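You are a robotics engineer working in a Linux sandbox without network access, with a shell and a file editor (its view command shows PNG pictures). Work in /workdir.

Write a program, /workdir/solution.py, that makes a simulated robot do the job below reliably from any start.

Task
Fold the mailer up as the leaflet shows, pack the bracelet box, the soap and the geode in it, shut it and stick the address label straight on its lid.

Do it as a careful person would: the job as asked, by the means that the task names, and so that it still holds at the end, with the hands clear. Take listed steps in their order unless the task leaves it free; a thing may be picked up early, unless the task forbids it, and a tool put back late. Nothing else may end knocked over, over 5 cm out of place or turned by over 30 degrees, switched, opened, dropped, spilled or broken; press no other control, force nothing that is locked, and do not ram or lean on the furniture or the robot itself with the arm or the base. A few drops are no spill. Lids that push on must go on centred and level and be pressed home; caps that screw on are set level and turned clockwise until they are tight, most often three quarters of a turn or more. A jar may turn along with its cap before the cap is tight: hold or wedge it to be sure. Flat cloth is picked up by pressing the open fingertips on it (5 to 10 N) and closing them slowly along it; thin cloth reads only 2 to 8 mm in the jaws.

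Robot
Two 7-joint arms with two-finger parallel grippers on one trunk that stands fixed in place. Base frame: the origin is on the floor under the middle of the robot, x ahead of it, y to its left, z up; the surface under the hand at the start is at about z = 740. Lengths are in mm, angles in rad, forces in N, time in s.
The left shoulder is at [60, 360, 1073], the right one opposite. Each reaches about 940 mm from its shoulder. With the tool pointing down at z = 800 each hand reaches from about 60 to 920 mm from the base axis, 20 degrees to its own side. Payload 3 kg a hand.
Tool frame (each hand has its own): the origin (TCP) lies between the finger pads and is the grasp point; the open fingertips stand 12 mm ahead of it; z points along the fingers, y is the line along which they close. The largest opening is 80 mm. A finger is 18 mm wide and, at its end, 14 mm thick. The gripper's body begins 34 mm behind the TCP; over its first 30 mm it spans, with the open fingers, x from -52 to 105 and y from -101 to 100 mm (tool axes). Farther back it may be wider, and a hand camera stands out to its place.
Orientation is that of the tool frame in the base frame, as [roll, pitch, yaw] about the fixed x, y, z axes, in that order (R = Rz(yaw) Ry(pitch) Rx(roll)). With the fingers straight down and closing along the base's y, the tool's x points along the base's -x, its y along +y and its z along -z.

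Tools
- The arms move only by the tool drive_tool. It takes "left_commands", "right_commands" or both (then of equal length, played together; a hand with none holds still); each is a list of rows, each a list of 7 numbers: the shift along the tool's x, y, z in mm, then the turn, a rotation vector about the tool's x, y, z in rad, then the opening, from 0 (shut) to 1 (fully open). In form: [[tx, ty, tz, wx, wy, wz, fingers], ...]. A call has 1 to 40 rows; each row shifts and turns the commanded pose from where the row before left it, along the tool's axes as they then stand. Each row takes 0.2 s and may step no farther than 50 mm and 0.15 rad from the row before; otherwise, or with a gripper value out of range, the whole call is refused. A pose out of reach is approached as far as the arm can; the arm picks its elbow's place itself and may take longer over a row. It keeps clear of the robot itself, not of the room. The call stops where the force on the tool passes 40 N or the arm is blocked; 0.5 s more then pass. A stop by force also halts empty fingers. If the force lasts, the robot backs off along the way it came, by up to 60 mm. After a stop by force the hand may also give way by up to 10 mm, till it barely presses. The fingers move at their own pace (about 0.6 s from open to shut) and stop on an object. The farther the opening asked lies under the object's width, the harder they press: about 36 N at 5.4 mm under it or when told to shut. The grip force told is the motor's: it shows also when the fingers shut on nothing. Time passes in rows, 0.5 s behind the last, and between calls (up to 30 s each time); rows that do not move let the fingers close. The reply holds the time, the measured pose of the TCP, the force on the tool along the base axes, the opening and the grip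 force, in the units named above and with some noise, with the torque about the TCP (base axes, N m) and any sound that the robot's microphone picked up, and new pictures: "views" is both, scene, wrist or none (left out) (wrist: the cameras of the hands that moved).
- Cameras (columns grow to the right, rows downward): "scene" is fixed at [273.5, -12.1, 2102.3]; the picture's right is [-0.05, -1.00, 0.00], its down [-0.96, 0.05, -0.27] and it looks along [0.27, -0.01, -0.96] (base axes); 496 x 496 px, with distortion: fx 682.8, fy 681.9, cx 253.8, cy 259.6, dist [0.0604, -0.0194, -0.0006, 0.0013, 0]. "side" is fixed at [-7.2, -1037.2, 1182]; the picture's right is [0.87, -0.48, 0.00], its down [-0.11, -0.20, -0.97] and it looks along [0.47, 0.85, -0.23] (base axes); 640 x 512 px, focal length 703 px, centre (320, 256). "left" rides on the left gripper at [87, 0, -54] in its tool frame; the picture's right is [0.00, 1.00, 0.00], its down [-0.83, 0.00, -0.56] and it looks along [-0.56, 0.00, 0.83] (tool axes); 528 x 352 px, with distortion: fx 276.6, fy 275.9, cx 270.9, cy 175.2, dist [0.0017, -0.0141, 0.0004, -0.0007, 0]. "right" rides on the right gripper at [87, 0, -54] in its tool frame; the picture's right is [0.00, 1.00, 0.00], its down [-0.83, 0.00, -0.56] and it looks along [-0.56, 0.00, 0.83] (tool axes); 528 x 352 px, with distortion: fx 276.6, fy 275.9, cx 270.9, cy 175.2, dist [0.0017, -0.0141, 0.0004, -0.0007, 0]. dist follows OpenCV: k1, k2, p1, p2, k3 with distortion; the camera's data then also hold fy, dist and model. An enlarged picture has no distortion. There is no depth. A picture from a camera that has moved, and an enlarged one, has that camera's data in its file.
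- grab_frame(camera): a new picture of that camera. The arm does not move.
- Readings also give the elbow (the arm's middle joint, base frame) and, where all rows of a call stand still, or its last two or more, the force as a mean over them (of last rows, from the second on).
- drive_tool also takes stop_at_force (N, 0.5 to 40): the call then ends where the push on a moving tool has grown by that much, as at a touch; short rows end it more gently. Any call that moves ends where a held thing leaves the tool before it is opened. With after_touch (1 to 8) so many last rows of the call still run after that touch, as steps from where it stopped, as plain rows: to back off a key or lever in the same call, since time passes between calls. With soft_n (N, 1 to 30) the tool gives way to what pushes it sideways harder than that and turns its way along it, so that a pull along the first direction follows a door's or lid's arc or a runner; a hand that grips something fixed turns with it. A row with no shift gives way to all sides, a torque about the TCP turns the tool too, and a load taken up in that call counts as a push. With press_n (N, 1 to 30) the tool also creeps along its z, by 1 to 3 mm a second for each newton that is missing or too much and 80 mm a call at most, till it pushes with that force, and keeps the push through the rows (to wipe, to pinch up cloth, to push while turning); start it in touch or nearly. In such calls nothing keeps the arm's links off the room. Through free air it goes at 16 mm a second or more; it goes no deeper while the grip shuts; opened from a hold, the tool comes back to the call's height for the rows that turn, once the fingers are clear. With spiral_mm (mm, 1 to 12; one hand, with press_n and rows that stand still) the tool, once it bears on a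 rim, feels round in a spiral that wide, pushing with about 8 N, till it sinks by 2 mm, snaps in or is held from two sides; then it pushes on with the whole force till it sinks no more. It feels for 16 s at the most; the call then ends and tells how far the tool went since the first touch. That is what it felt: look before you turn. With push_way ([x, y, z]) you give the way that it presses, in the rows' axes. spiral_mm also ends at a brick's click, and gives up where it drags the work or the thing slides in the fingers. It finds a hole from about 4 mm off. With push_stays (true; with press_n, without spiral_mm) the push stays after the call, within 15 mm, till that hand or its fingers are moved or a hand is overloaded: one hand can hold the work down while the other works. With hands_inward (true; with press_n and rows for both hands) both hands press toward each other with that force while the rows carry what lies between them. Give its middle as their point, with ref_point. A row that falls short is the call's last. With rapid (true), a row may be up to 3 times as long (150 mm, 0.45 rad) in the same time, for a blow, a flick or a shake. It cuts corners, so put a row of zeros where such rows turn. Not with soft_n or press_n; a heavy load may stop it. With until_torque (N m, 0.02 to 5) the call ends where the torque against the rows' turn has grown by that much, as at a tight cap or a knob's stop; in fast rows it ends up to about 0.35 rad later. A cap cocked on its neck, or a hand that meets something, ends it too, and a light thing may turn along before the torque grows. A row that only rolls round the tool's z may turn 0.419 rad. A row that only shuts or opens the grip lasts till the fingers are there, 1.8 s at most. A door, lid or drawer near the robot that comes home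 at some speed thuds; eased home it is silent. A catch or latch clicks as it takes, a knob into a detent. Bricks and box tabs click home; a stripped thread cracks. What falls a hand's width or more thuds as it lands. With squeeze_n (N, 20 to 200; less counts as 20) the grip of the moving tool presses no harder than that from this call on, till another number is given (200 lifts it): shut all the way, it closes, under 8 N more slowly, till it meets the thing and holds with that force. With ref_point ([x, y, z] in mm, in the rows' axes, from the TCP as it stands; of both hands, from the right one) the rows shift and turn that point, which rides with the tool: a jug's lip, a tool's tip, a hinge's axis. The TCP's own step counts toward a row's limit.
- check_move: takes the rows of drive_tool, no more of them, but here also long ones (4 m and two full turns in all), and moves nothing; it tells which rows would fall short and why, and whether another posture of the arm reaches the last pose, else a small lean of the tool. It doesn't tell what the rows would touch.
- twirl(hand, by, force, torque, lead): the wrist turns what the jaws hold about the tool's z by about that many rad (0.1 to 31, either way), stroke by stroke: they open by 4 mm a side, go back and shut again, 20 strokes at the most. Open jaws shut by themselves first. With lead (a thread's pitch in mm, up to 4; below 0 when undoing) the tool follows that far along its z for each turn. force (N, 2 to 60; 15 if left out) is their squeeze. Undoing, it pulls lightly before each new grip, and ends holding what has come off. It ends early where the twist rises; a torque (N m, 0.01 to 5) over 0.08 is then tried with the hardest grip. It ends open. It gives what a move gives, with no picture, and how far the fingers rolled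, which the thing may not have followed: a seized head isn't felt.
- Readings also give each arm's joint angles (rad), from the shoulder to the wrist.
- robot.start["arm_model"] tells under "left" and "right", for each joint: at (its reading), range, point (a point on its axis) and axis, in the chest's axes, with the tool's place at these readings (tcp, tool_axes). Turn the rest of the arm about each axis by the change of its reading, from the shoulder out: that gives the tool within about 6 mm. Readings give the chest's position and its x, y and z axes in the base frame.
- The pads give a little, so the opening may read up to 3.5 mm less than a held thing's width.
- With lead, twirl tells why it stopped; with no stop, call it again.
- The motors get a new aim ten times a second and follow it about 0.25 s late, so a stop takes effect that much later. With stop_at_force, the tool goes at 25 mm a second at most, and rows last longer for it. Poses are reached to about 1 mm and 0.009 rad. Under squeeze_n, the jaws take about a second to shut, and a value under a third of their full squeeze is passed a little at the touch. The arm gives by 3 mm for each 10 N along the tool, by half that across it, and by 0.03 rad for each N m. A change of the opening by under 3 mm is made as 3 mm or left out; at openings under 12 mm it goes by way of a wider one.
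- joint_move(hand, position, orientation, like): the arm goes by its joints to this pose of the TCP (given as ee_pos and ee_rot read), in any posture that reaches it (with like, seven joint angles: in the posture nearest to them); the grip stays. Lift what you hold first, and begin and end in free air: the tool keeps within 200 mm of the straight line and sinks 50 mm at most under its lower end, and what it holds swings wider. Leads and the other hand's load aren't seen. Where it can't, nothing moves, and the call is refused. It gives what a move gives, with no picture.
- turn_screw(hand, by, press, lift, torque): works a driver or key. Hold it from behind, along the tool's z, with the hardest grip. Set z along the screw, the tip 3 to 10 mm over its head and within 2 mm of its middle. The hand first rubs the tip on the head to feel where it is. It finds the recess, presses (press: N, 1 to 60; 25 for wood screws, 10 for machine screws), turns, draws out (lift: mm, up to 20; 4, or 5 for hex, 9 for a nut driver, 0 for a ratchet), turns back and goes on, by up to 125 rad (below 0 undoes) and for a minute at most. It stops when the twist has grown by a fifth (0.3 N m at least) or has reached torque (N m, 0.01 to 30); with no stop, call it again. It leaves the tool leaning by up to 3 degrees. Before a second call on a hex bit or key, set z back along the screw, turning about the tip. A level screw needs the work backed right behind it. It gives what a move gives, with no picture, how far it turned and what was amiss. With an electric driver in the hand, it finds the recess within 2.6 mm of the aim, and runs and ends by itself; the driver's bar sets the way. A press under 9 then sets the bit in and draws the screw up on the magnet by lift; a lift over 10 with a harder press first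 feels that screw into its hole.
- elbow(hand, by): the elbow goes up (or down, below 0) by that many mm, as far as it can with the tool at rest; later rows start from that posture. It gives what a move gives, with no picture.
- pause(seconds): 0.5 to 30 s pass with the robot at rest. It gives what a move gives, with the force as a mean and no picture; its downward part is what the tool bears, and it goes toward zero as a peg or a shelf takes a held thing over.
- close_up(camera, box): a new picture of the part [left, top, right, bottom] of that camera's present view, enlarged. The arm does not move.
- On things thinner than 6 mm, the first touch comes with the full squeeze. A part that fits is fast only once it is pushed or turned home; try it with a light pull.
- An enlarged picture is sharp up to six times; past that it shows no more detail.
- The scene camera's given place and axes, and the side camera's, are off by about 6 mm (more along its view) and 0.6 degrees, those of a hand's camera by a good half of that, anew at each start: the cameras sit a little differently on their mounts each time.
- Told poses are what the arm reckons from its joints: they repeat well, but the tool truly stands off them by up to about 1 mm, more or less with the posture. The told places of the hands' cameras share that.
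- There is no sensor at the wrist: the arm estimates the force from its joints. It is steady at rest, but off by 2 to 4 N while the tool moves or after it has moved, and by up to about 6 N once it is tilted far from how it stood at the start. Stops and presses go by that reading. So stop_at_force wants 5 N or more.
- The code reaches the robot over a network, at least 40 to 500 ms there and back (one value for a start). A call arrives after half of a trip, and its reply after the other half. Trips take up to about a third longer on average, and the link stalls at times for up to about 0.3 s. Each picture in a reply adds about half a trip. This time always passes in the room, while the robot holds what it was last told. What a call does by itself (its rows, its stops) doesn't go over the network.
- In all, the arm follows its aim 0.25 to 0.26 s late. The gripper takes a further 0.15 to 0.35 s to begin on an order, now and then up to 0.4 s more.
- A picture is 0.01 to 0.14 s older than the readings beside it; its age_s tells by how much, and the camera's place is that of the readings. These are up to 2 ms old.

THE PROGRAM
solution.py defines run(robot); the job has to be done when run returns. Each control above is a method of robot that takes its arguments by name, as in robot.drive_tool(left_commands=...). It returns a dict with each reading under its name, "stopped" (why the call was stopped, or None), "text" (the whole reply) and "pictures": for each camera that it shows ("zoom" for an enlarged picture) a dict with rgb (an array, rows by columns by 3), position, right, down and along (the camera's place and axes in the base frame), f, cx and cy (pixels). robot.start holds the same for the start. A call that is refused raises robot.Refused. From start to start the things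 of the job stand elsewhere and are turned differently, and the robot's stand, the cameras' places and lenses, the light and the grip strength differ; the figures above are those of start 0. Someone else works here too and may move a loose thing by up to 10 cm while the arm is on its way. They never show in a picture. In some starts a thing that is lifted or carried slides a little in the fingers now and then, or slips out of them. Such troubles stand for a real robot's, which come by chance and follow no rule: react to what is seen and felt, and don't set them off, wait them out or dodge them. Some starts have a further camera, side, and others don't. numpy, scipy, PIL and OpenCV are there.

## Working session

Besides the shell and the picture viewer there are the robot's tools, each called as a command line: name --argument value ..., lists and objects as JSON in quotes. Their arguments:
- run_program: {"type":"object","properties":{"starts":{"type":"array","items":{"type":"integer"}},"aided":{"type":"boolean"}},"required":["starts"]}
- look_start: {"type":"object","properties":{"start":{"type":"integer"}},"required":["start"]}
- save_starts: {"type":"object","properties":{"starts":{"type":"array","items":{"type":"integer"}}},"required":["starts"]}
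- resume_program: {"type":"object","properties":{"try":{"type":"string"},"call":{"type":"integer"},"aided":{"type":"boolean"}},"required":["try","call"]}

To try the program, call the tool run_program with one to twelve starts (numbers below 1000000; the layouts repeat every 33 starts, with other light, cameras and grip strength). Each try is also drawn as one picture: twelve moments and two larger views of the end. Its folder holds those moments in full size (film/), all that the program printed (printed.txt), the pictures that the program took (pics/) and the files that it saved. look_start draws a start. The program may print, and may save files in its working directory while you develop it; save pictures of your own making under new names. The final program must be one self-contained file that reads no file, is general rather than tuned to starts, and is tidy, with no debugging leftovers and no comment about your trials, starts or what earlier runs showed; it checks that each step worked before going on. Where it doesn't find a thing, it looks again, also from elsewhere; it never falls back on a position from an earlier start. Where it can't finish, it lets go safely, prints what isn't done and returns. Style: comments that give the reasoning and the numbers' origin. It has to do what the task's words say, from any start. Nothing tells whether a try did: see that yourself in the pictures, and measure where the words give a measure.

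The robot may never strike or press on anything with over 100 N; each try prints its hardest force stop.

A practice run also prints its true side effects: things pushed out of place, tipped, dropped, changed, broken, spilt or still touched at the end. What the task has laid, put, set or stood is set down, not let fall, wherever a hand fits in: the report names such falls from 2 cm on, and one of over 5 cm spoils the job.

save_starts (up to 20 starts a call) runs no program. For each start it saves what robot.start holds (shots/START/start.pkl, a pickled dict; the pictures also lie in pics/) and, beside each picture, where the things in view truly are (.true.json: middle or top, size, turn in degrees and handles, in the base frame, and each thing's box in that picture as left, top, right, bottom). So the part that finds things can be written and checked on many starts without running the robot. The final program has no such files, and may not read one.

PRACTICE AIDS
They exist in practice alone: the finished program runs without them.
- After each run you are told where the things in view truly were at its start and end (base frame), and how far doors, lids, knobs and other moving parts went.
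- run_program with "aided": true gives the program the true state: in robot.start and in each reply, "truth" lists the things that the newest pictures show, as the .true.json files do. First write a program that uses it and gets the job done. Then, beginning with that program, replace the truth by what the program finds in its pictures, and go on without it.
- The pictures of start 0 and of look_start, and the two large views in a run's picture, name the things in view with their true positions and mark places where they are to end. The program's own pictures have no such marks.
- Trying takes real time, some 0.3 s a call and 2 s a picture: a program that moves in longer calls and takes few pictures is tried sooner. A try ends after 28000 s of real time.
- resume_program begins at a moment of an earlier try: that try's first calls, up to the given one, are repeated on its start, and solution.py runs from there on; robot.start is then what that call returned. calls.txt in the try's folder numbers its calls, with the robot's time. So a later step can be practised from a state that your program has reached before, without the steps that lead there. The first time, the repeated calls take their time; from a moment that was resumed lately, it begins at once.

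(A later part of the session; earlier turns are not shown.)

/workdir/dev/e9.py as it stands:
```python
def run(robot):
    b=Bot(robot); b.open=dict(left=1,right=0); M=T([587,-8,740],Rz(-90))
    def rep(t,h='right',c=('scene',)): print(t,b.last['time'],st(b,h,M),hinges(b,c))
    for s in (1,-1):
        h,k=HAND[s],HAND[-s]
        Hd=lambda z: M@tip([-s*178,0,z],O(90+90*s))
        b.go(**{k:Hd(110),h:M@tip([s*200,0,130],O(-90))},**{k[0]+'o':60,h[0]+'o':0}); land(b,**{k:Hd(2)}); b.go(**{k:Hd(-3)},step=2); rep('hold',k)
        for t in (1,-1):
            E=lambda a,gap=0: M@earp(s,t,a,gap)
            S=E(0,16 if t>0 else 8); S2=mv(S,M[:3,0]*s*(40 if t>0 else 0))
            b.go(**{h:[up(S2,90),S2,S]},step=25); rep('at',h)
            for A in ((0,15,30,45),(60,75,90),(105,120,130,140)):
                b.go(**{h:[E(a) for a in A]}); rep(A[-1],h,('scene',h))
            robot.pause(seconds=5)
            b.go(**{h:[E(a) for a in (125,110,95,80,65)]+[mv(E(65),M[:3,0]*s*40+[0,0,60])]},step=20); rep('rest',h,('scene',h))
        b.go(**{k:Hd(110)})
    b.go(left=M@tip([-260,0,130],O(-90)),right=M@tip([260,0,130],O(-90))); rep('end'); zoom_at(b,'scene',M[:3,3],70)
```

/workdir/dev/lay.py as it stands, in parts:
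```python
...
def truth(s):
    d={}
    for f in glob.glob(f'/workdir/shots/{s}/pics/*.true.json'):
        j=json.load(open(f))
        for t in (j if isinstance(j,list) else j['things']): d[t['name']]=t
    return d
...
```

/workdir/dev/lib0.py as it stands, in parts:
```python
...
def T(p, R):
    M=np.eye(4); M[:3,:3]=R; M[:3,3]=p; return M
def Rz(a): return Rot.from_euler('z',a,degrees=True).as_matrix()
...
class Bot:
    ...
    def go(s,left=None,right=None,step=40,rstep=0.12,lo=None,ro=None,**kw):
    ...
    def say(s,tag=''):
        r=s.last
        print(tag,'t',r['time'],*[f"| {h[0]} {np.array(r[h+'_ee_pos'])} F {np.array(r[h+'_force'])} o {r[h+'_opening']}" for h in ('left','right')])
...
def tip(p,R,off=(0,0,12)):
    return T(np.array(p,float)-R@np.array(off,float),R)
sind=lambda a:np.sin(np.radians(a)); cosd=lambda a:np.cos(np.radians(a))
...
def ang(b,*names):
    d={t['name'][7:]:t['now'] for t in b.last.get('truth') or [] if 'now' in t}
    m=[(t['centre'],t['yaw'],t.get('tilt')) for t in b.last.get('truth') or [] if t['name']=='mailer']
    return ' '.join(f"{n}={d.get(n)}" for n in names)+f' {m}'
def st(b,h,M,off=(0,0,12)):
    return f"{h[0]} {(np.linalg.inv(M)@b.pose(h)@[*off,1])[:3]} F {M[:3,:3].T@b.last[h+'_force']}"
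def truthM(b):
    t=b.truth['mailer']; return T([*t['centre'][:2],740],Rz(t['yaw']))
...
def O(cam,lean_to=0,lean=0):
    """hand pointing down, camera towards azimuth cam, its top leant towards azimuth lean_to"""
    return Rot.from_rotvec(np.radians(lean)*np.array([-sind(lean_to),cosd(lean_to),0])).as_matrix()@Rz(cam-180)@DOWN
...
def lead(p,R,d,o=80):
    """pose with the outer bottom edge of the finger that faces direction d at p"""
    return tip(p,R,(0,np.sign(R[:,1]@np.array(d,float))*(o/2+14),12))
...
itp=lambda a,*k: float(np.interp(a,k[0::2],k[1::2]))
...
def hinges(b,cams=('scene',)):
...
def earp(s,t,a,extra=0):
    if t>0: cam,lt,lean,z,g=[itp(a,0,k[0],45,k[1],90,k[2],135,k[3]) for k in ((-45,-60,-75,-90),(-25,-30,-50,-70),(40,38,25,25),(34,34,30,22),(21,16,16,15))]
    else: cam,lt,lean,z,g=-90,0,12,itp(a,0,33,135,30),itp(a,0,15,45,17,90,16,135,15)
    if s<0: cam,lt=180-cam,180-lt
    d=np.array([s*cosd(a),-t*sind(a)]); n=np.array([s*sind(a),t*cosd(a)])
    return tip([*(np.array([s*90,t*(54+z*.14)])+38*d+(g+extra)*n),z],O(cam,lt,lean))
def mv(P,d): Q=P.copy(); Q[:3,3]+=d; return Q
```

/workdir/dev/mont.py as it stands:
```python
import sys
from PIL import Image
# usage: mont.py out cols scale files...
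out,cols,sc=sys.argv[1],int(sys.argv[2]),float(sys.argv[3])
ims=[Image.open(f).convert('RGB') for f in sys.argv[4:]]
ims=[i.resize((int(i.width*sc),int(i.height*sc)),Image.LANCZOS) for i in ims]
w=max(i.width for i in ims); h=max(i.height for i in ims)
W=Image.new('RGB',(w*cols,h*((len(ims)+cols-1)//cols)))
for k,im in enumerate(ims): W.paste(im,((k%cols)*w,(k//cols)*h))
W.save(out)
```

```bash
cd /workdir
cat >> dev/lib0.py <<'E'
def _cloud(o):
    B=[([0,0,-50],(21,97,15)),([0,0,-85],(27,101,20)),([92,0,-67],(17,13,17)),([-40,0,-73],(12,15,19)),([0,0,-180],(47,47,65)),([0,o/2+7,2],(9,7,10)),([0,-o/2-7,2],(9,7,10))]
    return np.vstack([np.stack(np.meshgrid(*[np.linspace(-a,a,int(a/8)+2) for a in h]),-1).reshape(-1,3)+c for c,h in B])
FEED=T([812,-305,777],Rz(-84))
def feed(P,o=0):
    p=_cloud(o)@P[:3,:3].T+P[:3,3]; q=np.abs((p-FEED[:3,3])@FEED[:3,:3])-[60,59,38]
    return (np.linalg.norm(np.maximum(q,0),axis=1)+np.minimum(q.max(1),0)).min()
_go=Bot.go
def _go2(s,left=None,right=None,**kw):
    for p in (right if isinstance(right,list) else [right] if right is not None else []):
        if feed(p)<4 and not getattr(s,'nofeed',0): print('FEEDER',feed(p),p[:3,3]); raise Halt()
    r=_go(s,left,right,**kw)
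    if r['stopped'] and 'stop_at_force' not in kw: s.say('halt'); print(hinges(s,('scene','left','right'))); raise Halt()
    return r
Bot.go=_go2
class Halt(Exception): pass
def run(robot):
    try: exp(robot)
    except Halt: pass
E
sed -i 's/^def run(robot):/def exp(robot):/' dev/e9.py
python3 - <<'E'
s=open('/workdir/dev/e9.py').read()
s=s.replace("""b.open=dict(left=1,right=0); M=T([587,-8,740],Rz(-90))
    def rep(t,h='right',c=('scene',)): print(t,b.last['time'],st(b,h,M),hinges(b,c))
""","""b.open=dict(left=1,right=0); M=T([587,-8,740],Rz(-90))
    def rep(t,h='right',c=('scene',)): print(t,b.last['time'],st(b,h,M),hinges(b,c))
    G=lambda M,z: M@tip([25,-57,z],O(180))
    M=T([590,-10,740],Rz(-90)); M1=T([585,55,740],Rz(-90)); b.go(right=G(M1,36),step=20); M=M1
    b.go(right=G(M,35),ro=30); b.go(right=G(M,110)); b.go(right=M@tip([200,0,130],O(-90)),ro=0); rep('free'); M=truthM(b)
""").replace("(40 if t>0 else 0)","(25 if t>0 else 0)")
open('/workdir/dev/e9.py','w').write(s)
E
cat dev/lib0.py dev/e9.py > solution.py; grep -n "199\.\|200\." runs/033_start17/calls.txt
```

```text
123:123 199.0 s drive_tool
124:124 199.3 s grab_frame
125:125 200.9 s drive_tool
```

resume_program --try "033_start17" --call 124 --aided true

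```text
start 17: the program ran to its end; ended at 314 s after 80 calls; force stops 0; side effects: none; picture: runs/036_start17/film.png
truly, at the start (base frame, mm): mailer middle [602.0, 39.0, 741.0], turned -107.0 degrees; bracelet box middle [584.0, 470.0, 749.0], turned 92.0 degrees; mailer inside top [606.0, 38.0, 743.0], turned -107.0 degrees; soap middle [590.0, 311.0, 749.0], turned 177.0 degrees; geode middle [851.0, 270.0, 749.0], turned -89.0 degrees; address label middle [752.0, -299.0, 815.0], turned -84.0 degrees; mailer right front ear middle [490.0, -45.0, 741.0], turned to -0.0 degrees (shut 90.0, open 0.0); mailer right wall top middle [556.0, -109.0, 741.0], turned to 0.0 degrees (shut 90.0, open 0.0); mailer right outer wall middle [565.0, -78.0, 741.0], turned to -0.0 degrees (shut 90.0, open 0.0); mailer right inner wall middle [546.0, -139.0, 741.0], turned to 0.0 degrees (shut 90.0, open 0.0); mailer front wall middle [523.0, 64.0, 741.0], turned to 0.0 degrees (shut 90.0, open 0.0); mailer right back ear middle [646.0, -94.0, 741.0], turned to 0.0 degrees (shut 90.0, open 0.0); mailer left front ear middle [558.0, 172.0, 741.0], turned to -0.0 degrees (shut 90.0, open 0.0); mailer left inner wall middle [658.0, 217.0, 741.0], turned to 0.0 degrees (shut 90.0, open 0.0); candle cup middle [572.0, 656.0, 754.0], turned 90.0 degrees; mailer left wall top middle [648.0, 187.0, 741.0], turned to 0.0 degrees (shut 90.0, open 0.0)
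truly, at the end (base frame, mm): mailer middle [594.0, 57.0, 741.0], turned -88.0 degrees; bracelet box middle [584.0, 470.0, 749.0], turned 92.0 degrees; mailer inside top [598.0, 58.0, 743.0], turned -88.0 degrees; soap middle [699.0, 430.0, 749.0], turned 177.0 degrees; geode middle [851.0, 270.0, 749.0], turned -89.0 degrees; address label middle [752.0, -299.0, 815.0], turned -84.0 degrees; mailer left inner wall middle [587.0, 244.0, 742.0], turned to 0.2 degrees (shut 90.0, open 0.0); mailer right inner wall middle [601.0, -129.0, 742.0], turned to 0.2 degrees (shut 90.0, open 0.0); mailer left wall top middle [588.0, 212.0, 742.0], turned to -0.2 degrees (shut 90.0, open 0.0); mailer right wall top middle [600.0, -97.0, 742.0], turned to -0.2 degrees (shut 90.0, open 0.0); mailer left outer wall middle [590.0, 180.0, 742.0], turned to 0.0 degrees (shut 90.0, open 0.0); mailer right outer wall middle [599.0, -65.0, 742.0], turned to 0.0 degrees (shut 90.0, open 0.0); mailer left lid wing middle [705.0, 165.0, 832.0], turned to -0.9 degrees (shut 90.0, open 0.0); mailer left back ear middle [634.0, 153.0, 776.0], turned to 81.0 degrees (shut 90.0, open 0.0); mailer left front ear middle [553.0, 146.0, 774.0], turned to 89.6 degrees (shut 90.0, open 0.0); mailer right front ear middle [559.0, -34.0, 774.0], turned to 89.8 degrees (shut 90.0, open 0.0)
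truly, parts that move: mailer right front ear turns from 90 (shut) to 0 (open) degrees: -0 at the start, -0.8 to 153.6 on the way, 89.8 at the end; mailer right wall top turns from 90 (shut) to 0 (open) degrees: 0 at the start, -0.2 to 1.2 on the way, -0.2 at the end; mailer right outer wall turns from 90 (shut) to 0 (open) degrees: -0 at the start, -1.1 to 0.3 on the way, 0 at the end; mailer right inner wall turns from 90 (shut) to 0 (open) degrees: 0 at the start, 0 to 0.6 on the way, 0.2 at the end; mailer front wall turns from 90 (shut) to 0 (open) degrees: 0 at the start, 0 to 89.7 on the way, 77 at the end; mailer right back ear turns from 90 (shut) to 0 (open) degrees: 0 at the start, -1.1 to 141.3 on the way, 82.1 at the end; mailer left front ear turns from 90 (shut) to 0 (open) degrees: -0 at the start, -0.8 to 153.3 on the way, 89.6 at the end; mailer left inner wall turns from 90 (shut) to 0 (open) degrees: 0 at the start, 0 to 0.2 on the way, 0.2 at the end
free 207.3 r [200.8  -0.2 128.9] F [-0.2 -1.  -0.4]  [582,55,741 y-90 t0]
hold 216.3 l [-178.3    0.4    3.1] F [-1.3 -5.9 15. ]  [583,55,742 y-90 t0]
at 220.4 r [128.5  95.3  33.6] F [ 1.4 -1.5 -1.6]  [583,55,742 y-90 t0]
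45 222.4 r [129.1  43.4  33.7] F [ 0.7  1.6 -2.2] rbe=40 [581,54,742 y-90 t0]
90 224.8 r [107.6  20.2  29.8] F [ 3.8  0.9 -1.5] rbe=88 [581,54,743 y-91 t1]
140 227.2 r [70.7 20.9 21.9] F [ 1.5 -2.3  0.1] B=79 rbe=141 [581,54,741 y-91 t0]
rest 237.1 r [160.8  31.2  92.3] F [ 0.6 -1.7 -1.2] rbe=82 [581,54,742 y-90 t0]
at 240.8 r [128.5 -80.6  33.3] F [-0.8 -1.6  0.7] rbe=82 [581,54,742 y-90 t0]
45 242.8 r [130.  -43.   31.8] F [ 0.5 -4.3 -0.4] rbe=82 rfe=26 [585,54,742 y-89 t0]
90 244.9 r [106.7 -20.1  30.7] F [ 1.  -2.5 -0.5] rbe=82 rfe=86 [591,56,742 y-88 t0]
140 247.3 r [ 70.5 -21.1  29.8] F [ 0.6 -2.2  0.8] F=77 rbe=82 rfe=153 [592,57,742 y-87 t0]
rest 256.4 r [161.6 -30.7  90.8] F [-0.4 -1.  -1.3] rbe=82 rfe=90 [592,57,742 y-88 t0]
hold 268.1 r [178.4   1.1   3.2] F [ 2.1 -7.8 12.5] rbe=82 rfe=90 [592,57,742 y-88 t0]
at 272.0 l [-128.3   95.5   34.2] F [ 0.2  0.9 -0.6] rbe=82 rfe=90 [592,57,742 y-87 t0]
45 274.0 l [-129.1   42.6   34.4] F [-2.7  0.8 -2.8] lbe=45 rbe=82 rfe=90 [589,58,742 y-86 t0]
90 276.3 l [-107.    19.4   30.2] F [-1.3  0.9  0.8] lbe=95 rfe=90 [589,58,742 y-86 t0]
140 278.7 l [-71.   20.5  22.6] F [-1.8  0.8 -0.5] B=82 F=74 lbe=138 rfe=90 [590,58,742 y-87 t0]
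rest 287.8 l [-160.9   30.3   92.5] F [-0.4  0.3  0.5] lbe=81 rbe=82 rfe=90 [594,58,742 y-88 t0]
at 291.5 l [-128.2  -82.4   33.5] F [-1.   0.  -0.9] F=74 rbe=82 rfe=90 [594,58,742 y-88 t0]
45 293.5 l [-129.2  -44.6   32.6] F [-4.  -0.3 -1. ] lbe=81 lfe=25 rbe=82 rfe=90 [594,58,742 y-88 t0]
90 295.6 l [-106.3  -20.5   31.4] F [-2.3 -2.6 -2.9] lbe=81 lfe=90 rbe=82 rfe=90 [595,58,742 y-88 t0]
140 297.9 l [-71.  -22.7  30.8] F [-0.5  1.   0.9] F=77 lbe=81 lfe=153 rbe=82 rfe=90 [595,58,742 y-88 t0]
rest 307.1 l [-161.2  -31.1   92.1] F [-0.1  0.9 -2. ] lbe=81 lfe=90 rbe=82 rfe=90 [595,58,742 y-88 t0]
end 312.8 r [260.4   0.3 129.3] F [-0.1 -2.8 -0.9] lbe=81 lfe=90 rfe=90 [594,57,741 y-88 t0]
```

```bash
cd /workdir
tail -2 runs/036_start17/calls.txt; f=$(ls runs/036_start17/pics/*zoom.png | tail -1); python3 dev/mont.py pics/m.png 1 1.0 $f
```

```text
203 313.0 s grab_frame
204 313.4 s close_up
```

View /workdir/pics/m.png

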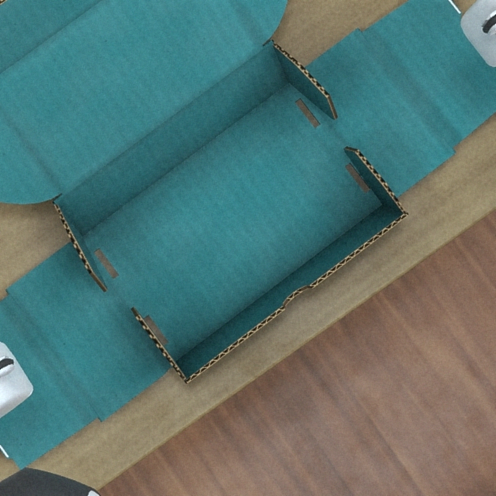

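```bash
cd /workdir; cat > dev/e11.py <<'E'
def exp(robot):
    b=Bot(robot); b.open=dict(left=0,right=0); M=T([594,57,740],Rz(-88))
    def rep(t,c=('scene','left','right')): print(t,b.last['time'],st(b,'right',M),hinges(b,c))
    def P(s,u,z,lean=0,o=0): return M@lead([s*u,0,z],O(-90,90-90*s,lean),[-s,0,0],o)
    def both(ps,o=0,**kw): return b.go(right=[P(1,*p,o=o) for p in ps],left=[P(-1,*p,o=o) for p in ps],lo=o,ro=o,**kw)
    A=lambda a,pre,dz=0,lean=0:(93+(120.2-pre)*cosd(a)+.9*sind(a),1.5+(120.2-pre)*sind(a)-.9*cosd(a)+dz,lean)
    both([A(0,-8,100),A(0,-8,20),A(0,-8,8)],step=25); both([A(0,-8)],step=1.5); both([A(0,3)],step=2); rep('pre',('scene',))
    both([A(a,3) for a in (2,5,9,14,20)]); rep(20)
    both([A(a,3) for a in (26,32,38,44,50,56)]); rep(56)
    robot.pause(seconds=1)
    both([A(a,2) for a in (50,44,38,32)]+[A(30,-14)],step=15); rep('free')
    both([(222,70,0)],o=80); both([(212,42,12)],o=80); rep('under')
    both([(93+120*cosd(a),120*sind(a)-11,12) for a in (28,34,41,48,55,62)],o=80); rep(62)
    both([(94.5+112*cosd(a),112*sind(a),12) for a in (69,76,83,90)],o=80); rep(90)
    for ps in ([(85,110,15),(75,106,18)],[(66,98,20),(60,88,20)],[(58,76,20),(58,64,20)]):
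        both(ps,o=80,step=10); rep(ps[-1])
E
cat dev/lib0.py dev/e11.py > solution.py
```

```text
(no output)
```

resume_program --try "036_start17" --call 204 --aided true

```text
start 17: the program ran to its end; ended at 350 s after 42 calls; force stops 0; side effects: none; picture: runs/037_start17/film.png
truly, at the start (base frame, mm): mailer middle [602.0, 39.0, 741.0], turned -107.0 degrees; bracelet box middle [584.0, 470.0, 749.0], turned 92.0 degrees; mailer inside top [606.0, 38.0, 743.0], turned -107.0 degrees; soap middle [590.0, 311.0, 749.0], turned 177.0 degrees; geode middle [851.0, 270.0, 749.0], turned -89.0 degrees; address label middle [752.0, -299.0, 815.0], turned -84.0 degrees; mailer right front ear middle [490.0, -45.0, 741.0], turned to -0.0 degrees (shut 90.0, open 0.0); mailer right wall top middle [556.0, -109.0, 741.0], turned to 0.0 degrees (shut 90.0, open 0.0); mailer right outer wall middle [565.0, -78.0, 741.0], turned to -0.0 degrees (shut 90.0, open 0.0); mailer right inner wall middle [546.0, -139.0, 741.0], turned to 0.0 degrees (shut 90.0, open 0.0); mailer front wall middle [523.0, 64.0, 741.0], turned to 0.0 degrees (shut 90.0, open 0.0); mailer right back ear middle [646.0, -94.0, 741.0], turned to 0.0 degrees (shut 90.0, open 0.0); mailer left front ear middle [558.0, 172.0, 741.0], turned to -0.0 degrees (shut 90.0, open 0.0); mailer left inner wall middle [658.0, 217.0, 741.0], turned to 0.0 degrees (shut 90.0, open 0.0); candle cup middle [572.0, 656.0, 754.0], turned 90.0 degrees; mailer left wall top middle [648.0, 187.0, 741.0], turned to 0.0 degrees (shut 90.0, open 0.0)
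truly, at the end (base frame, mm): mailer middle [594.0, 59.0, 741.0], turned -88.0 degrees; bracelet box middle [584.0, 470.0, 749.0], turned 92.0 degrees; mailer inside top [598.0, 59.0, 743.0], turned -88.0 degrees; soap middle [699.0, 430.0, 749.0], turned 177.0 degrees; geode middle [851.0, 270.0, 749.0], turned -89.0 degrees; address label middle [752.0, -299.0, 815.0], turned -84.0 degrees; mailer left front ear middle [553.0, 147.0, 774.0], turned to 89.6 degrees (shut 90.0, open 0.0); mailer right front ear middle [559.0, -33.0, 774.0], turned to 89.7 degrees (shut 90.0, open 0.0); mailer left back ear middle [634.0, 154.0, 776.0], turned to 80.9 degrees (shut 90.0, open 0.0); mailer right back ear middle [640.0, -33.0, 776.0], turned to 82.1 degrees (shut 90.0, open 0.0); mailer left outer wall middle [590.0, 181.0, 743.0], turned to 3.2 degrees (shut 90.0, open 0.0); mailer right outer wall middle [598.0, -64.0, 743.0], turned to 3.2 degrees (shut 90.0, open 0.0); mailer right wall top middle [599.0, -96.0, 745.0], turned to -1.5 degrees (shut 90.0, open 0.0); mailer left wall top middle [589.0, 213.0, 745.0], turned to -1.5 degrees (shut 90.0, open 0.0); mailer right inner wall middle [600.0, -128.0, 745.0], turned to -1.0 degrees (shut 90.0, open 0.0); mailer left inner wall middle [588.0, 245.0, 745.0], turned to -1.0 degrees (shut 90.0, open 0.0)
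truly, parts that move: mailer right front ear turns from 90 (shut) to 0 (open) degrees: -0 at the start, -0.8 to 153.6 on the way, 89.7 at the end; mailer right wall top turns from 90 (shut) to 0 (open) degrees: 0 at the start, -1.5 to 9.9 on the way, -1.5 at the end; mailer right outer wall turns from 90 (shut) to 0 (open) degrees: -0 at the start, -1.1 to 10 on the way, 3.2 at the end; mailer right inner wall turns from 90 (shut) to 0 (open) degrees: 0 at the start, -1 to 9.2 on the way, -1 at the end; mailer front wall turns from 90 (shut) to 0 (open) degrees: 0 at the start, 0 to 89 on the way, 77 at the end; mailer right back ear turns from 90 (shut) to 0 (open) degrees: 0 at the start, -1.1 to 141.3 on the way, 82.1 at the end; mailer left front ear turns from 90 (shut) to 0 (open) degrees: -0 at the start, -0.8 to 153.3 on the way, 89.6 at the end; mailer left inner wall turns from 90 (shut) to 0 (open) degrees: 0 at the start, -1 to 8.8 on the way, -1 at the end
pre 319.6 r [227.   -0.6   0.7] F [ 7.5 -2.3  1.6] lbe=81 lfe=90 rbe=82 rfe=90 [595,57,742 y-88 t0]
20 321.8 r [219.   -0.7  39.9] F [ 1.8 -2.1 -0.6] lbe=81 lfe=90 li=9 lo=10 lt=10 rbe=82 rfe=90 ri=9 ro=10 rt=10 [594,58,741 y-88 t0]
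56 325.0 r [173.9  -0.9  98.2] F [-0.9 -1.6 -0.3] lbe=81 lfe=90 lo=3 lt=-2 rbe=82 rfe=90 ro=3 rt=-2 [594,59,741 y-88 t0]
free 329.9 r [224.1  -0.1  67.4] F [-1.1 -1.6  0.9] lbe=81 lfe=90 lo=3 lt=-2 rbe=82 rfe=90 ro=3 rt=-2 [594,59,741 y-88 t0]
under 334.0 r [265.4  -0.   31.1] F [-0.8 -1.4 -1.5] lbe=81 lfe=90 lo=3 lt=-2 rbe=82 rfe=90 ro=3 rt=-2 [594,59,741 y-88 t0]
62 337.1 r [202.2  -0.5  84.5] F [ 1.2 -1.9 -1.6] lbe=81 lfe=90 lo=3 lt=-2 rbe=82 rfe=90 ro=3 rt=-2 [594,59,741 y-88 t0]
90 340.0 r [147.2  -0.6 100.8] F [ 1.3 -1.7 -1.6] lbe=81 lfe=90 lo=3 lt=-2 rbe=82 rfe=90 ro=3 rt=-2 [594,59,741 y-88 t0]
(75, 106, 18) 342.9 r [126.1  -0.6  89.3] F [ 1.6 -0.3 -0.6] lbe=81 lfe=90 lo=3 lt=-2 rbe=82 rfe=90 ro=3 rt=-2 [594,59,741 y-88 t0]
(60, 88, 20) 345.6 r [110.1  -0.4  69.3] F [-0.5 -1.3 -1.3] lbe=81 lfe=90 lo=3 lt=-2 rbe=82 rfe=90 ro=3 rt=-2 [594,59,741 y-88 t0]
(58, 64, 20) 348.4 r [108.8  -0.5  46. ] F [ 1.5 -1.7 -1.6] lbe=81 lfe=90 lo=3 lt=-2 rbe=82 rfe=90 ro=3 rt=-2 [594,59,741 y-88 t0]
```

```bash
cd /workdir
cat runs/037_start17/calls.txt | sed -n '204,228p' | tr '\n' ';'
cat > dev/e11.py <<'E'
def exp(robot):
    b=Bot(robot); b.open=dict(left=0,right=0); M=T([594,59,740],Rz(-88))
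    def rep(t,c=('scene','right')):
        hinges(b,c); print(t,b.last['time'],st(b,'right',M),*[f'{k}={v:.0f}' for k,v in b.ang.items() if k in ('ro','rt','ri','lo','lt','li','F','B','rbe','rfe')],b.truth['mailer']['centre'],b.truth['mailer']['yaw'])
    def P(s,u,z,lean=0,o=0): return M@lead([s*u,0,z],O(-90,90-90*s,lean),[-s,0,0],o)
    def both(ps,o=0,**kw): return b.go(right=[P(1,*p,o=o) for p in ps],left=[P(-1,*p,o=o) for p in ps],lo=o,ro=o,**kw)
    both([(222,60),(222,20),(222,8)],step=25); both([(222,.6)],step=1.5); both([(211,.6)],step=2); rep('pre')
    A=lambda a:(93+itp(a,2,118,15,116.5,40,117,90,118)*cosd(a)+1.5*sind(a),118*sind(a)-itp(a,2,3.5,40,4,70,9))
    for As in ((4,7,11,15),(20,25,30),(36,42,48,54),(61,68,75),(82,90)):
        both([A(a) for a in As]); rep(As[-1])
    both([(95,109)],o=0,step=10)
    for ps in ([(85,108,8),(75,105,15)],[(66,98,20),(60,88,20)],[(58,76,20),(58,64,20)]):
        both(ps,o=80,step=10); rep(ps[-1])
E
cat dev/lib0.py dev/e11.py > solution.py
```

```text
204 313.4 s close_up;205 315.7 s drive_tool;206 317.7 s drive_tool;207 319.6 s drive_tool;208 319.9 s grab_frame;209 321.8 s drive_tool;210 322.1 s grab_frame;211 322.5 s grab_frame;212 322.9 s grab_frame;213 325.0 s drive_tool;214 325.3 s grab_frame;215 325.6 s grab_frame;216 326.0 s grab_frame;217 327.9 s pause;218 329.9 s drive_tool;219 330.1 s grab_frame;220 330.5 s grab_frame;221 330.9 s grab_frame;222 332.7 s drive_tool;223 334.0 s drive_tool;224 334.2 s grab_frame;225 334.6 s grab_frame;226 335.0 s grab_frame;227 337.1 s drive_tool;228 337.4 s grab_frame;
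```

```bash
cd /workdir; sed -i 's/def both(ps,o=0,/def both(ps,o=80,/; /both(\[(95,109)\]/d' dev/e11.py; cat dev/lib0.py dev/e11.py > solution.py
```

```text
(no output)
```

resume_program --try "037_start17" --call 218 --aided true

```text
start 17: the program ran to its end; ended at 354 s after 29 calls; force stops 0; side effects: mailer right inner is still touched; mailer left inner is still touched; picture: runs/038_start17/film.png
truly, at the start (base frame, mm): mailer middle [602.0, 39.0, 741.0], turned -107.0 degrees; bracelet box middle [584.0, 470.0, 749.0], turned 92.0 degrees; mailer inside top [606.0, 38.0, 743.0], turned -107.0 degrees; soap middle [590.0, 311.0, 749.0], turned 177.0 degrees; geode middle [851.0, 270.0, 749.0], turned -89.0 degrees; address label middle [752.0, -299.0, 815.0], turned -84.0 degrees; mailer right front ear middle [490.0, -45.0, 741.0], turned to -0.0 degrees (shut 90.0, open 0.0); mailer right wall top middle [556.0, -109.0, 741.0], turned to 0.0 degrees (shut 90.0, open 0.0); mailer right outer wall middle [565.0, -78.0, 741.0], turned to -0.0 degrees (shut 90.0, open 0.0); mailer right inner wall middle [546.0, -139.0, 741.0], turned to 0.0 degrees (shut 90.0, open 0.0); mailer front wall middle [523.0, 64.0, 741.0], turned to 0.0 degrees (shut 90.0, open 0.0); mailer right back ear middle [646.0, -94.0, 741.0], turned to 0.0 degrees (shut 90.0, open 0.0); mailer left front ear middle [558.0, 172.0, 741.0], turned to -0.0 degrees (shut 90.0, open 0.0); mailer left inner wall middle [658.0, 217.0, 741.0], turned to 0.0 degrees (shut 90.0, open 0.0); candle cup middle [572.0, 656.0, 754.0], turned 90.0 degrees; mailer left wall top middle [648.0, 187.0, 741.0], turned to 0.0 degrees (shut 90.0, open 0.0)
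truly, at the end (base frame, mm): mailer middle [594.0, 59.0, 741.0], turned -89.0 degrees; bracelet box middle [584.0, 470.0, 749.0], turned 92.0 degrees; mailer inside top [598.0, 59.0, 743.0], turned -89.0 degrees; soap middle [699.0, 430.0, 749.0], turned 177.0 degrees; geode middle [851.0, 270.0, 749.0], turned -89.0 degrees; address label middle [752.0, -299.0, 815.0], turned -84.0 degrees; mailer left wall top middle [591.0, 154.0, 801.0], turned to 63.4 degrees (shut 90.0, open 0.0); mailer right wall top middle [596.0, -34.0, 801.0], turned to 65.6 degrees (shut 90.0, open 0.0); mailer left outer wall middle [591.0, 155.0, 771.0], turned to 85.7 degrees (shut 90.0, open 0.0); mailer right outer wall middle [596.0, -36.0, 771.0], turned to 86.8 degrees (shut 90.0, open 0.0); mailer left inner wall middle [592.0, 123.0, 800.0], turned to 37.2 degrees (shut 90.0, open 0.0); mailer right inner wall middle [595.0, -3.0, 802.0], turned to 29.3 degrees (shut 90.0, open 0.0); mailer left front ear middle [553.0, 148.0, 774.0], turned to 89.7 degrees (shut 90.0, open 0.0); mailer right front ear middle [558.0, -32.0, 774.0], turned to 89.8 degrees (shut 90.0, open 0.0); mailer left back ear middle [634.0, 151.0, 776.0], turned to 89.4 degrees (shut 90.0, open 0.0); mailer right back ear middle [639.0, -28.0, 776.0], turned to 92.7 degrees (shut 90.0, open 0.0)
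truly, parts that move: mailer right front ear turns from 90 (shut) to 0 (open) degrees: -0 at the start, -0 to 99 on the way, 89.8 at the end; mailer right wall top turns from 90 (shut) to 0 (open) degrees: 0 at the start, -1.5 to 65.7 on the way, 65.6 at the end; mailer right outer wall turns from 90 (shut) to 0 (open) degrees: -0 at the start, -0 to 92.6 on the way, 86.8 at the end; mailer right inner wall turns from 90 (shut) to 0 (open) degrees: 0 at the start, -1.2 to 29.3 on the way, 29.3 at the end; mailer front wall turns from 90 (shut) to 0 (open) degrees: 0 at the start, 0 to 0 on the way, 0 at the end; mailer right back ear turns from 90 (shut) to 0 (open) degrees: 0 at the start, 0 to 98.2 on the way, 92.7 at the end; mailer left front ear turns from 90 (shut) to 0 (open) degrees: -0 at the start, -0 to 96.4 on the way, 89.7 at the end; mailer left inner wall turns from 90 (shut) to 0 (open) degrees: 0 at the start, -1.1 to 37.2 on the way, 37.2 at the end
pre 335.6 r [266.7  -0.4   0.9] F [ 5.  -1.8 -0.2] li=-1 ri=-1 lt=-2 rt=-2 lo=3 ro=3 rbe=82 rfe=90 [594.0, 60.0, 741.0] -88.0
15 337.9 r [261.9  -0.1  27.2] F [ 6.1 -0.4  0.7] li=6 ri=6 lt=6 rt=6 lo=9 ro=9 rbe=82 rfe=90 [595.0, 59.0, 741.0] -88.0
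30 340.1 r [249.8   0.4  55.7] F [ 4.3 -2.2 -0.9] li=11 ri=11 lt=12 rt=12 lo=18 ro=19 rbe=82 rfe=90 [594.0, 59.0, 741.0] -88.0
54 342.4 r [218.   -0.8  90.1] F [ 2.2 -0.8  0.7] li=14 ri=14 lt=19 rt=18 lo=37 ro=37 rbe=82 rfe=90 [594.0, 59.0, 741.0] -88.0
75 344.5 r [179.3  -0.9 105.2] F [ 0.4 -2.7  1. ] li=11 ri=10 lt=24 rt=19 lo=57 ro=60 rbe=82 rfe=90 [594.0, 59.0, 741.0] -89.0
90 346.5 r [148.2  -1.  109.7] F [ 2.  -2.1  0.6] li=8 ri=7 lt=20 rt=16 lo=77 ro=80 rbe=85 rfe=90 [594.0, 59.0, 741.0] -89.0
(75, 105, 15) 348.8 r [126.5  -0.5  91.5] F [ 2.2 -1.8  0.4] ri=7 li=7 lt=18 rt=16 lo=90 ro=91 rfe=91 rbe=92 [593.0, 59.0, 741.0] -88.0
(60, 88, 20) 351.2 r [110.1  -0.4  72. ] F [ 0.4 -0.7  3.1] lt=36 rt=33 ri=14 li=13 lo=92 ro=92 rfe=99 rbe=98 [594.0, 59.0, 741.0] -89.0
(58, 64, 20) 353.5 r [107.3  -0.7  49.5] F [ 0.5 -0.7  5. ] lt=63 rt=66 lo=86 ro=87 li=37 ri=29 rfe=90 rbe=93 [594.0, 59.0, 741.0] -89.0
```

```bash
cd /workdir
tail -1 runs/038_start17/calls.txt; python3 dev/mont.py pics/m.png 2 1.3 $(ls runs/038_start17/pics/*right.png | tail -1) $(ls runs/038_start17/pics/*scene.png | tail -1)
```

```text
247 354.1 s grab_frame
```

View /workdir/pics/m.png

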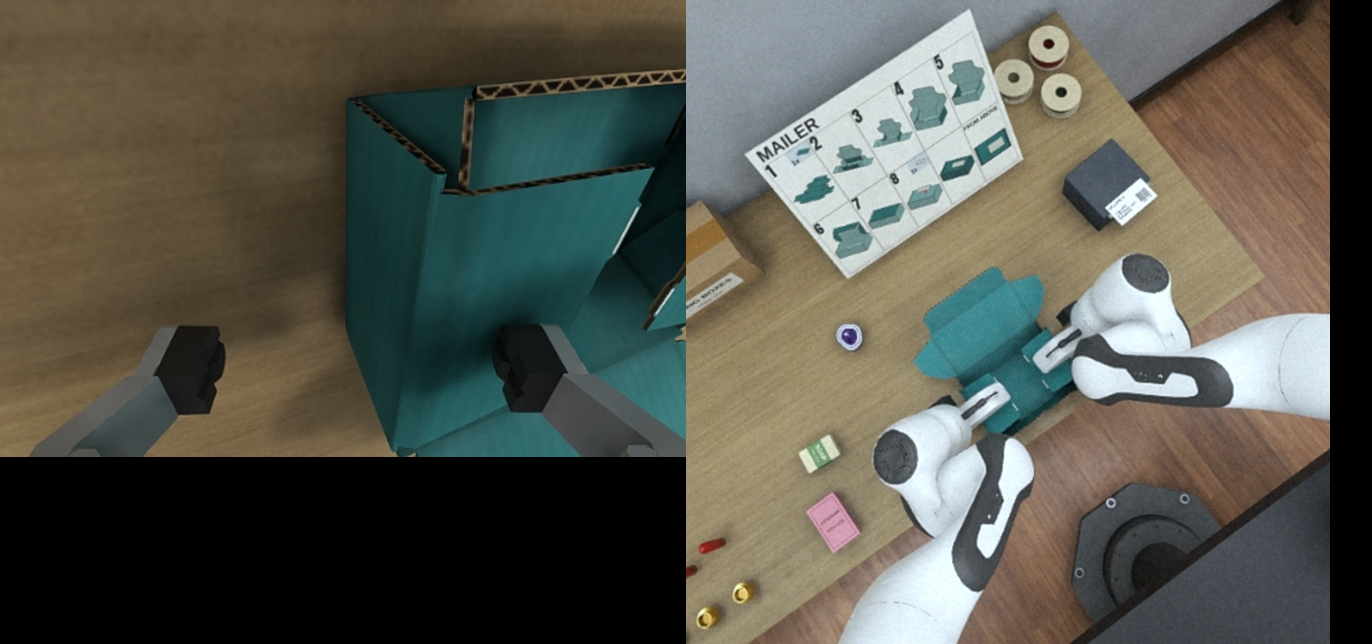

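```bash
cd /workdir; cat > dev/e12.py <<'E'
def exp(robot):
    b=Bot(robot); b.open=dict(left=1,right=1); M=T([594,59,740],Rz(-88))
    def rep(t,c=('scene','right')):
        b.ang={}; hinges(b,c); print(t,b.last['time'],st(b,'right',M),b.last['right_opening'],*[f'{k}={v:.0f}' for k,v in b.ang.items() if k in ('ro','rt','ri','F','B','rbe','rfe')],b.truth['mailer']['centre'],b.truth['mailer']['yaw'])
    def P(s,u,z,lean=0,o=0): return M@lead([s*u,0,z],O(-90,90-90*s,lean),[-s,0,0],o)
    b.cmd['right']=P(1,58,64,20,80); b.cmd['left']=P(-1,58,64,20,80)
    b.go(right=P(1,56,60,10,80),step=10)
    b.go(left=[P(-1,*p,80) for p in ((62,90,20),(80,112,15),(130,115,10),(200,120,0))],step=15); rep('L off')
    for o,lean,z in ((66,5,57),(52,0,55),(40,0,54),(28,0,53)): b.go(right=P(1,54,z,lean,o),ro=o,step=4)
    rep('narrow')
    for z in (44,32,18): b.go(right=P(1,54,z,0,28),step=5); rep(z)
    for o in (20,13,0):
        b.go(right=M@tip([96-max(o,10)/2-1,0,18],O(-90)),ro=o,step=2,squeeze_n=30); rep(o)
    b.go(right=M@tip([89.5,0,15],O(-90)),step=1); rep('down')
    b.go(right=M@tip([89.5,0,15],O(-90)),ro=30); rep('open'); b.go(right=M@tip([89.5,0,90],O(-90))); rep('up')
E
cat dev/lib0.py dev/e12.py > solution.py
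```

```text
(no output)
```

resume_program --try "038_start17" --call 247 --aided true

```text
start 17: the program ran to its end; ended at 387 s after 37 calls; force stops 0; side effects: mailer right side is still touched; mailer right inner is still touched; picture: runs/039_start17/film.png
truly, at the start (base frame, mm): mailer middle [602.0, 39.0, 741.0], turned -107.0 degrees; bracelet box middle [584.0, 470.0, 749.0], turned 92.0 degrees; mailer inside top [606.0, 38.0, 743.0], turned -107.0 degrees; soap middle [590.0, 311.0, 749.0], turned 177.0 degrees; geode middle [851.0, 270.0, 749.0], turned -89.0 degrees; address label middle [752.0, -299.0, 815.0], turned -84.0 degrees; mailer right front ear middle [490.0, -45.0, 741.0], turned to -0.0 degrees (shut 90.0, open 0.0); mailer right wall top middle [556.0, -109.0, 741.0], turned to 0.0 degrees (shut 90.0, open 0.0); mailer right outer wall middle [565.0, -78.0, 741.0], turned to -0.0 degrees (shut 90.0, open 0.0); mailer right inner wall middle [546.0, -139.0, 741.0], turned to 0.0 degrees (shut 90.0, open 0.0); mailer front wall middle [523.0, 64.0, 741.0], turned to 0.0 degrees (shut 90.0, open 0.0); mailer right back ear middle [646.0, -94.0, 741.0], turned to 0.0 degrees (shut 90.0, open 0.0); mailer left front ear middle [558.0, 172.0, 741.0], turned to -0.0 degrees (shut 90.0, open 0.0); mailer left inner wall middle [658.0, 217.0, 741.0], turned to 0.0 degrees (shut 90.0, open 0.0); candle cup middle [572.0, 656.0, 754.0], turned 90.0 degrees; mailer left wall top middle [648.0, 187.0, 741.0], turned to 0.0 degrees (shut 90.0, open 0.0)
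truly, at the end (base frame, mm): mailer middle [590.0, 34.0, 772.0], turned -88.0 degrees; bracelet box middle [584.0, 470.0, 749.0], turned 92.0 degrees; mailer inside top [594.0, 35.0, 774.0], turned -88.0 degrees; soap middle [699.0, 430.0, 749.0], turned 177.0 degrees; geode middle [851.0, 270.0, 749.0], turned -89.0 degrees; address label middle [752.0, -299.0, 815.0], turned -84.0 degrees; mailer right inner wall middle [593.0, -19.0, 836.0], turned to 105.2 degrees (shut 90.0, open 0.0); mailer right outer wall middle [593.0, -45.0, 831.0], turned to 88.9 degrees (shut 90.0, open 0.0); mailer right wall top middle [593.0, -33.0, 861.0], turned to 33.2 degrees (shut 90.0, open 0.0); mailer right back ear middle [636.0, -38.0, 835.0], turned to 89.0 degrees (shut 90.0, open 0.0); mailer right front ear middle [555.0, -42.0, 834.0], turned to 89.3 degrees (shut 90.0, open 0.0); mailer back wall middle [655.0, 45.0, 798.0], turned to 67.5 degrees (shut 90.0, open 0.0); mailer front wall middle [528.0, 41.0, 799.0], turned to 74.2 degrees (shut 90.0, open 0.0); mailer right lid wing middle [707.0, -29.0, 892.0], turned to 0.1 degrees (shut 90.0, open 0.0); mailer lid middle [703.0, 68.0, 857.0], turned to -23.1 degrees (shut 90.0, open 0.0); mailer left inner wall middle [584.0, 182.0, 803.0], turned to 17.8 degrees (shut 90.0, open 0.0)
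truly, parts that move: mailer right front ear turns from 90 (shut) to 0 (open) degrees: -0 at the start, -0 to 109.1 on the way, 89.3 at the end; mailer right wall top turns from 90 (shut) to 0 (open) degrees: 0 at the start, -1.5 to 65.7 on the way, 33.2 at the end; mailer right outer wall turns from 90 (shut) to 0 (open) degrees: -0 at the start, -0 to 94.7 on the way, 88.9 at the end; mailer right inner wall turns from 90 (shut) to 0 (open) degrees: 0 at the start, -1.2 to 111.3 on the way, 105.2 at the end; mailer front wall turns from 90 (shut) to 0 (open) degrees: 0 at the start, 0 to 75.1 on the way, 74.2 at the end; mailer right back ear turns from 90 (shut) to 0 (open) degrees: 0 at the start, 0 to 106.3 on the way, 89 at the end; mailer left front ear turns from 90 (shut) to 0 (open) degrees: -0 at the start, -0 to 96.4 on the way, 89.7 at the end; mailer left inner wall turns from 90 (shut) to 0 (open) degrees: 0 at the start, -1.1 to 40.1 on the way, 17.8 at the end
L off 359.0 r [108.2  -0.7  53.9] F [ 0.4 -0.8  3.9] 80.1 rt=62 ro=88 ri=39 rfe=91 rbe=94 F=75 B=67 [594.0, 59.0, 741.0] -89.0
narrow 365.3 r [81.8 -0.3 55.2] F [ 3.7 -1.6  4.2] 29.4 rt=53 ri=57 ro=93 rfe=103 rbe=104 F=75 B=68 [594.0, 54.0, 741.0] -88.0
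44 367.2 r [81.2 -0.  51.8] F [ 3.5 -4.5 14.8] 28.7 rt=49 ri=68 ro=95 rfe=109 rbe=106 F=75 B=68 [594.0, 54.0, 741.0] -88.0
32 369.9 r [81.7  2.1 44. ] F [ 5.6 -4.3 22. ] 30.1 ri=104 rt=34 ro=92 rbe=97 rfe=98 B=68 F=74 [593.0, 54.0, 741.0] -88.0
18 372.1 r [81.9  2.1 32.5] F [ 9.9 -3.6 25.1] 32.9 ri=107 ro=92 rt=33 rbe=96 rfe=96 B=68 F=74 [593.0, 54.0, 741.0] -88.0
20 374.5 r [83.6  2.3 31.9] F [ 7.4 -4.1 26.4] 31.8 ri=109 ro=89 rt=34 rbe=90 rfe=90 B=67 F=74 [593.0, 54.0, 741.0] -88.0
13 376.5 r [84.   2.3 31.9] F [ 0.7 -2.2 25.1] 31.8 ri=109 ro=89 rt=33 rbe=89 rfe=89 B=68 F=74 [593.0, 54.0, 741.0] -88.0
0 378.2 r [84.3  2.4 31.6] F [-1.7 -0.6 23. ] 31.8 ri=110 ro=89 rt=32 rbe=89 rfe=89 B=68 F=74 [593.0, 54.0, 741.0] -88.0
down 380.6 r [83.5  2.4 29.9] F [-2.9 -2.7 23.9] 32.9 ri=111 ro=89 rt=32 rbe=89 rfe=89 B=68 F=74 [593.0, 54.0, 741.0] -88.0
open 383.9 r [82.9  2.4 30.3] F [ 1.5 -2.1  1.2] 33.9 ri=110 ro=89 rt=32 rbe=89 rfe=89 B=68 F=74 [593.0, 54.0, 742.0] -88.0
up 386.5 r [89.8 -0.8 90.5] F [ 0.4 -0.3 -0.3] 31.5 ri=105 ro=89 rt=33 rbe=89 rfe=89 B=68 F=74 [590.0, 34.0, 772.0] -88.0
```

```bash
cd /workdir
cut -c1-230 runs/024_start17/printed.txt | tail -6; tail -14 runs/024_start17/calls.txt | tr '\n' ';'; grep -n "o=1[34]" runs/01*/printed.txt | cut -c1-220 | head
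```

```text
F 55.9 r [  24.4 -111.2   39.3] F [ 0.  -7.   1.2] l [ 0.4 22.3  6.2] F [-5.2  3.2 22.1] F=42 [([580.0, -95.0, 741.0], -2.0, 0)]
free 61.8 r [  24.1 -126.6   91.2] F [-1.2  1.  -0.4] l [ 0.4 22.3  6.2] F [-5.4  3.4 22.4] F=20 [([580.0, -95.0, 741.0], -2.0, 0)]
60 68.7 r [ -0.9 -86.6  37.2] F [-2.5 -3.5 -4.1] l [ 0.4 22.3  6.2] F [-5.3  4.  22.5] F=60 [([580.0, -95.0, 741.0], -2.0, 0)]
100 71.2 r [ -0.8 -54.7  43.4] F [-0.9 -2.2  1.5] l [ 0.4 22.3  6.2] F [-5.   2.5 21.8] F=101 [([580.0, -95.0, 741.0], -2.0, 0)]
141 74.0 r [ -1.2 -27.6  28.9] F [-3.4 -6.3  4.4] l [ 0.4 22.3  6.2] F [-4.8  3.2 21.8] F=139 lfe=-9 rfe=-9 [([580.0, -95.0, 741.0], -2.0, 0)]
back 83.0 r [ -0.6 -78.3  39.8] F [-0.6  0.8 -0.4] l [ 0.5 22.2  6.2] F [-4.9  2.9 22. ] F=82 lfe=-1 rfe=-1 [([580.0, -95.0, 741.0], -2.0, 0)]
38 66.7 s drive_tool;39 68.7 s drive_tool;40 69.0 s grab_frame;41 69.3 s close_up;42 71.2 s drive_tool;43 71.5 s grab_frame;44 71.9 s close_up;45 74.0 s drive_tool;46 74.2 s grab_frame;47 74.6 s close_up;48 80.5 s pause;49 83.0 s drive_tool;50 83.3 s grab_frame;51 83.7 s close_up;runs/015_start7/printed.txt:5:145 r [17.8 -1.3 51.7] F [-0.1 -2.2  1.9] lbe=1 lfe=1 li=25 lo=1 lt=-1 ri=33 ro=140 rt=6 [([503.0, -33.0, 741.0], -98.0, 0)]
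runs/015_start7/printed.txt:7:160 r [28.7  1.7 31.3] F [-14.2   0.2  21.4] lbe=1 lfe=1 li=25 lo=1 lt=-1 ri=-26 ro=138 rt=98 [([502.0, -35.0, 741.0], -98.0, 0)]
runs/015_start7/printed.txt:9:168 r [28.9  3.4 31.3] F [-1.3 -0.9  6.2] lbe=1 lfe=1 li=25 lo=0 lt=-1 ri=-13 ro=139 rt=85 [([503.0, -38.0, 741.0], -98.0, 0)]
runs/016_start7/printed.txt:4:held 56.6 lbe=1 lfe=1 li=25 lo=1 lt=-1 ri=28 ro=139 rt=3 [([503.0, -33.0, 741.0], -98.0, 0)]
runs/016_start7/printed.txt:6:held 67.4 lbe=1 lfe=1 li=25 lo=1 lt=-1 ri=28 ro=139 rt=3 [([503.0, -33.0, 741.0], -98.0, 0)]
runs/016_start7/printed.txt:8:held 86.7 lbe=1 lfe=1 li=25 lo=1 lt=-1 ri=30 ro=138 rt=3 [([503.0, -33.0, 741.0], -98.0, 0)]
```

```bash
cd /workdir; sed -n '248,253p' runs/039_start17/calls.txt | tr '\n' ';'; cat > dev/e12.py <<'E'
def exp(robot):
    b=Bot(robot); b.open=dict(left=1,right=1); M=T([594,59,740],Rz(-88))
    def rep(t,c=('scene','right')):
        b.ang={}; hinges(b,c); print(t,b.last['time'],st(b,'right',M),b.last['right_opening'],*[f'{k}={v:.0f}' for k,v in b.ang.items() if k in ('ro','rt','ri','F','B','L','rbe','rfe')],b.truth['mailer']['centre'],b.truth['mailer']['yaw'],[l for l in b.last['text'].split('\n') if 'sound' in l or 'hear' in l])
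    def P(s,u,z,lean=0,o=0): return M@lead([s*u,0,z],O(-90,90-90*s,lean),[-s,0,0],o)
    b.cmd['right']=P(1,56,60,10,80)
    Fp=lambda v,z: M@lead([-50,v,z],O(180),[0,1,0],80)
    b.go(left=[Fp(-85,130),Fp(-85,40)],step=25); b.go(left=Fp(-54,40),step=8); rep('F'); b.go(left=[Fp(-75,40),Fp(-85,130)],step=15)
    Wp=lambda u,v,z: M@tip([u,v,z],O(180,180,60))
    b.go(left=[Wp(-200,0,170),Wp(-170,140,150),Wp(-170,140,88),Wp(-112,140,88)],lo=0); rep('wing',('scene','left'))
    b.go(left=[Wp(-112,122,103),Wp(-112,100,116),Wp(-112,72,122)],step=10); rep('B',('scene','left','right'))
    for o,lean,z in ((66,5,57),(52,0,55),(40,0,54),(28,0,53)): b.go(right=mv(P(1,54,z,lean,o),-8*M[:3,1]),ro=o,step=4)
    rep('narrow')
    for z in (44,32,18): b.go(right=mv(P(1,54,z,0,28),-8*M[:3,1]),step=5); rep(z)
    for o in (20,13,0):
        b.go(right=M@tip([96-max(o,10)/2-1,-8,18],O(-90)),ro=o,step=2,squeeze_n=30); rep(o)
    b.go(right=M@tip([89.5,-8,13],O(-90)),step=1); rep('down')
    b.go(right=M@tip([89.5,-8,14],O(-90)),ro=40); rep('open')
E
cat dev/lib0.py dev/e12.py > solution.py
```

```text
248 355.4 s drive_tool;249 359.0 s drive_tool;250 359.2 s grab_frame;251 359.6 s grab_frame;252 361.1 s drive_tool;253 362.5 s drive_tool;
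```

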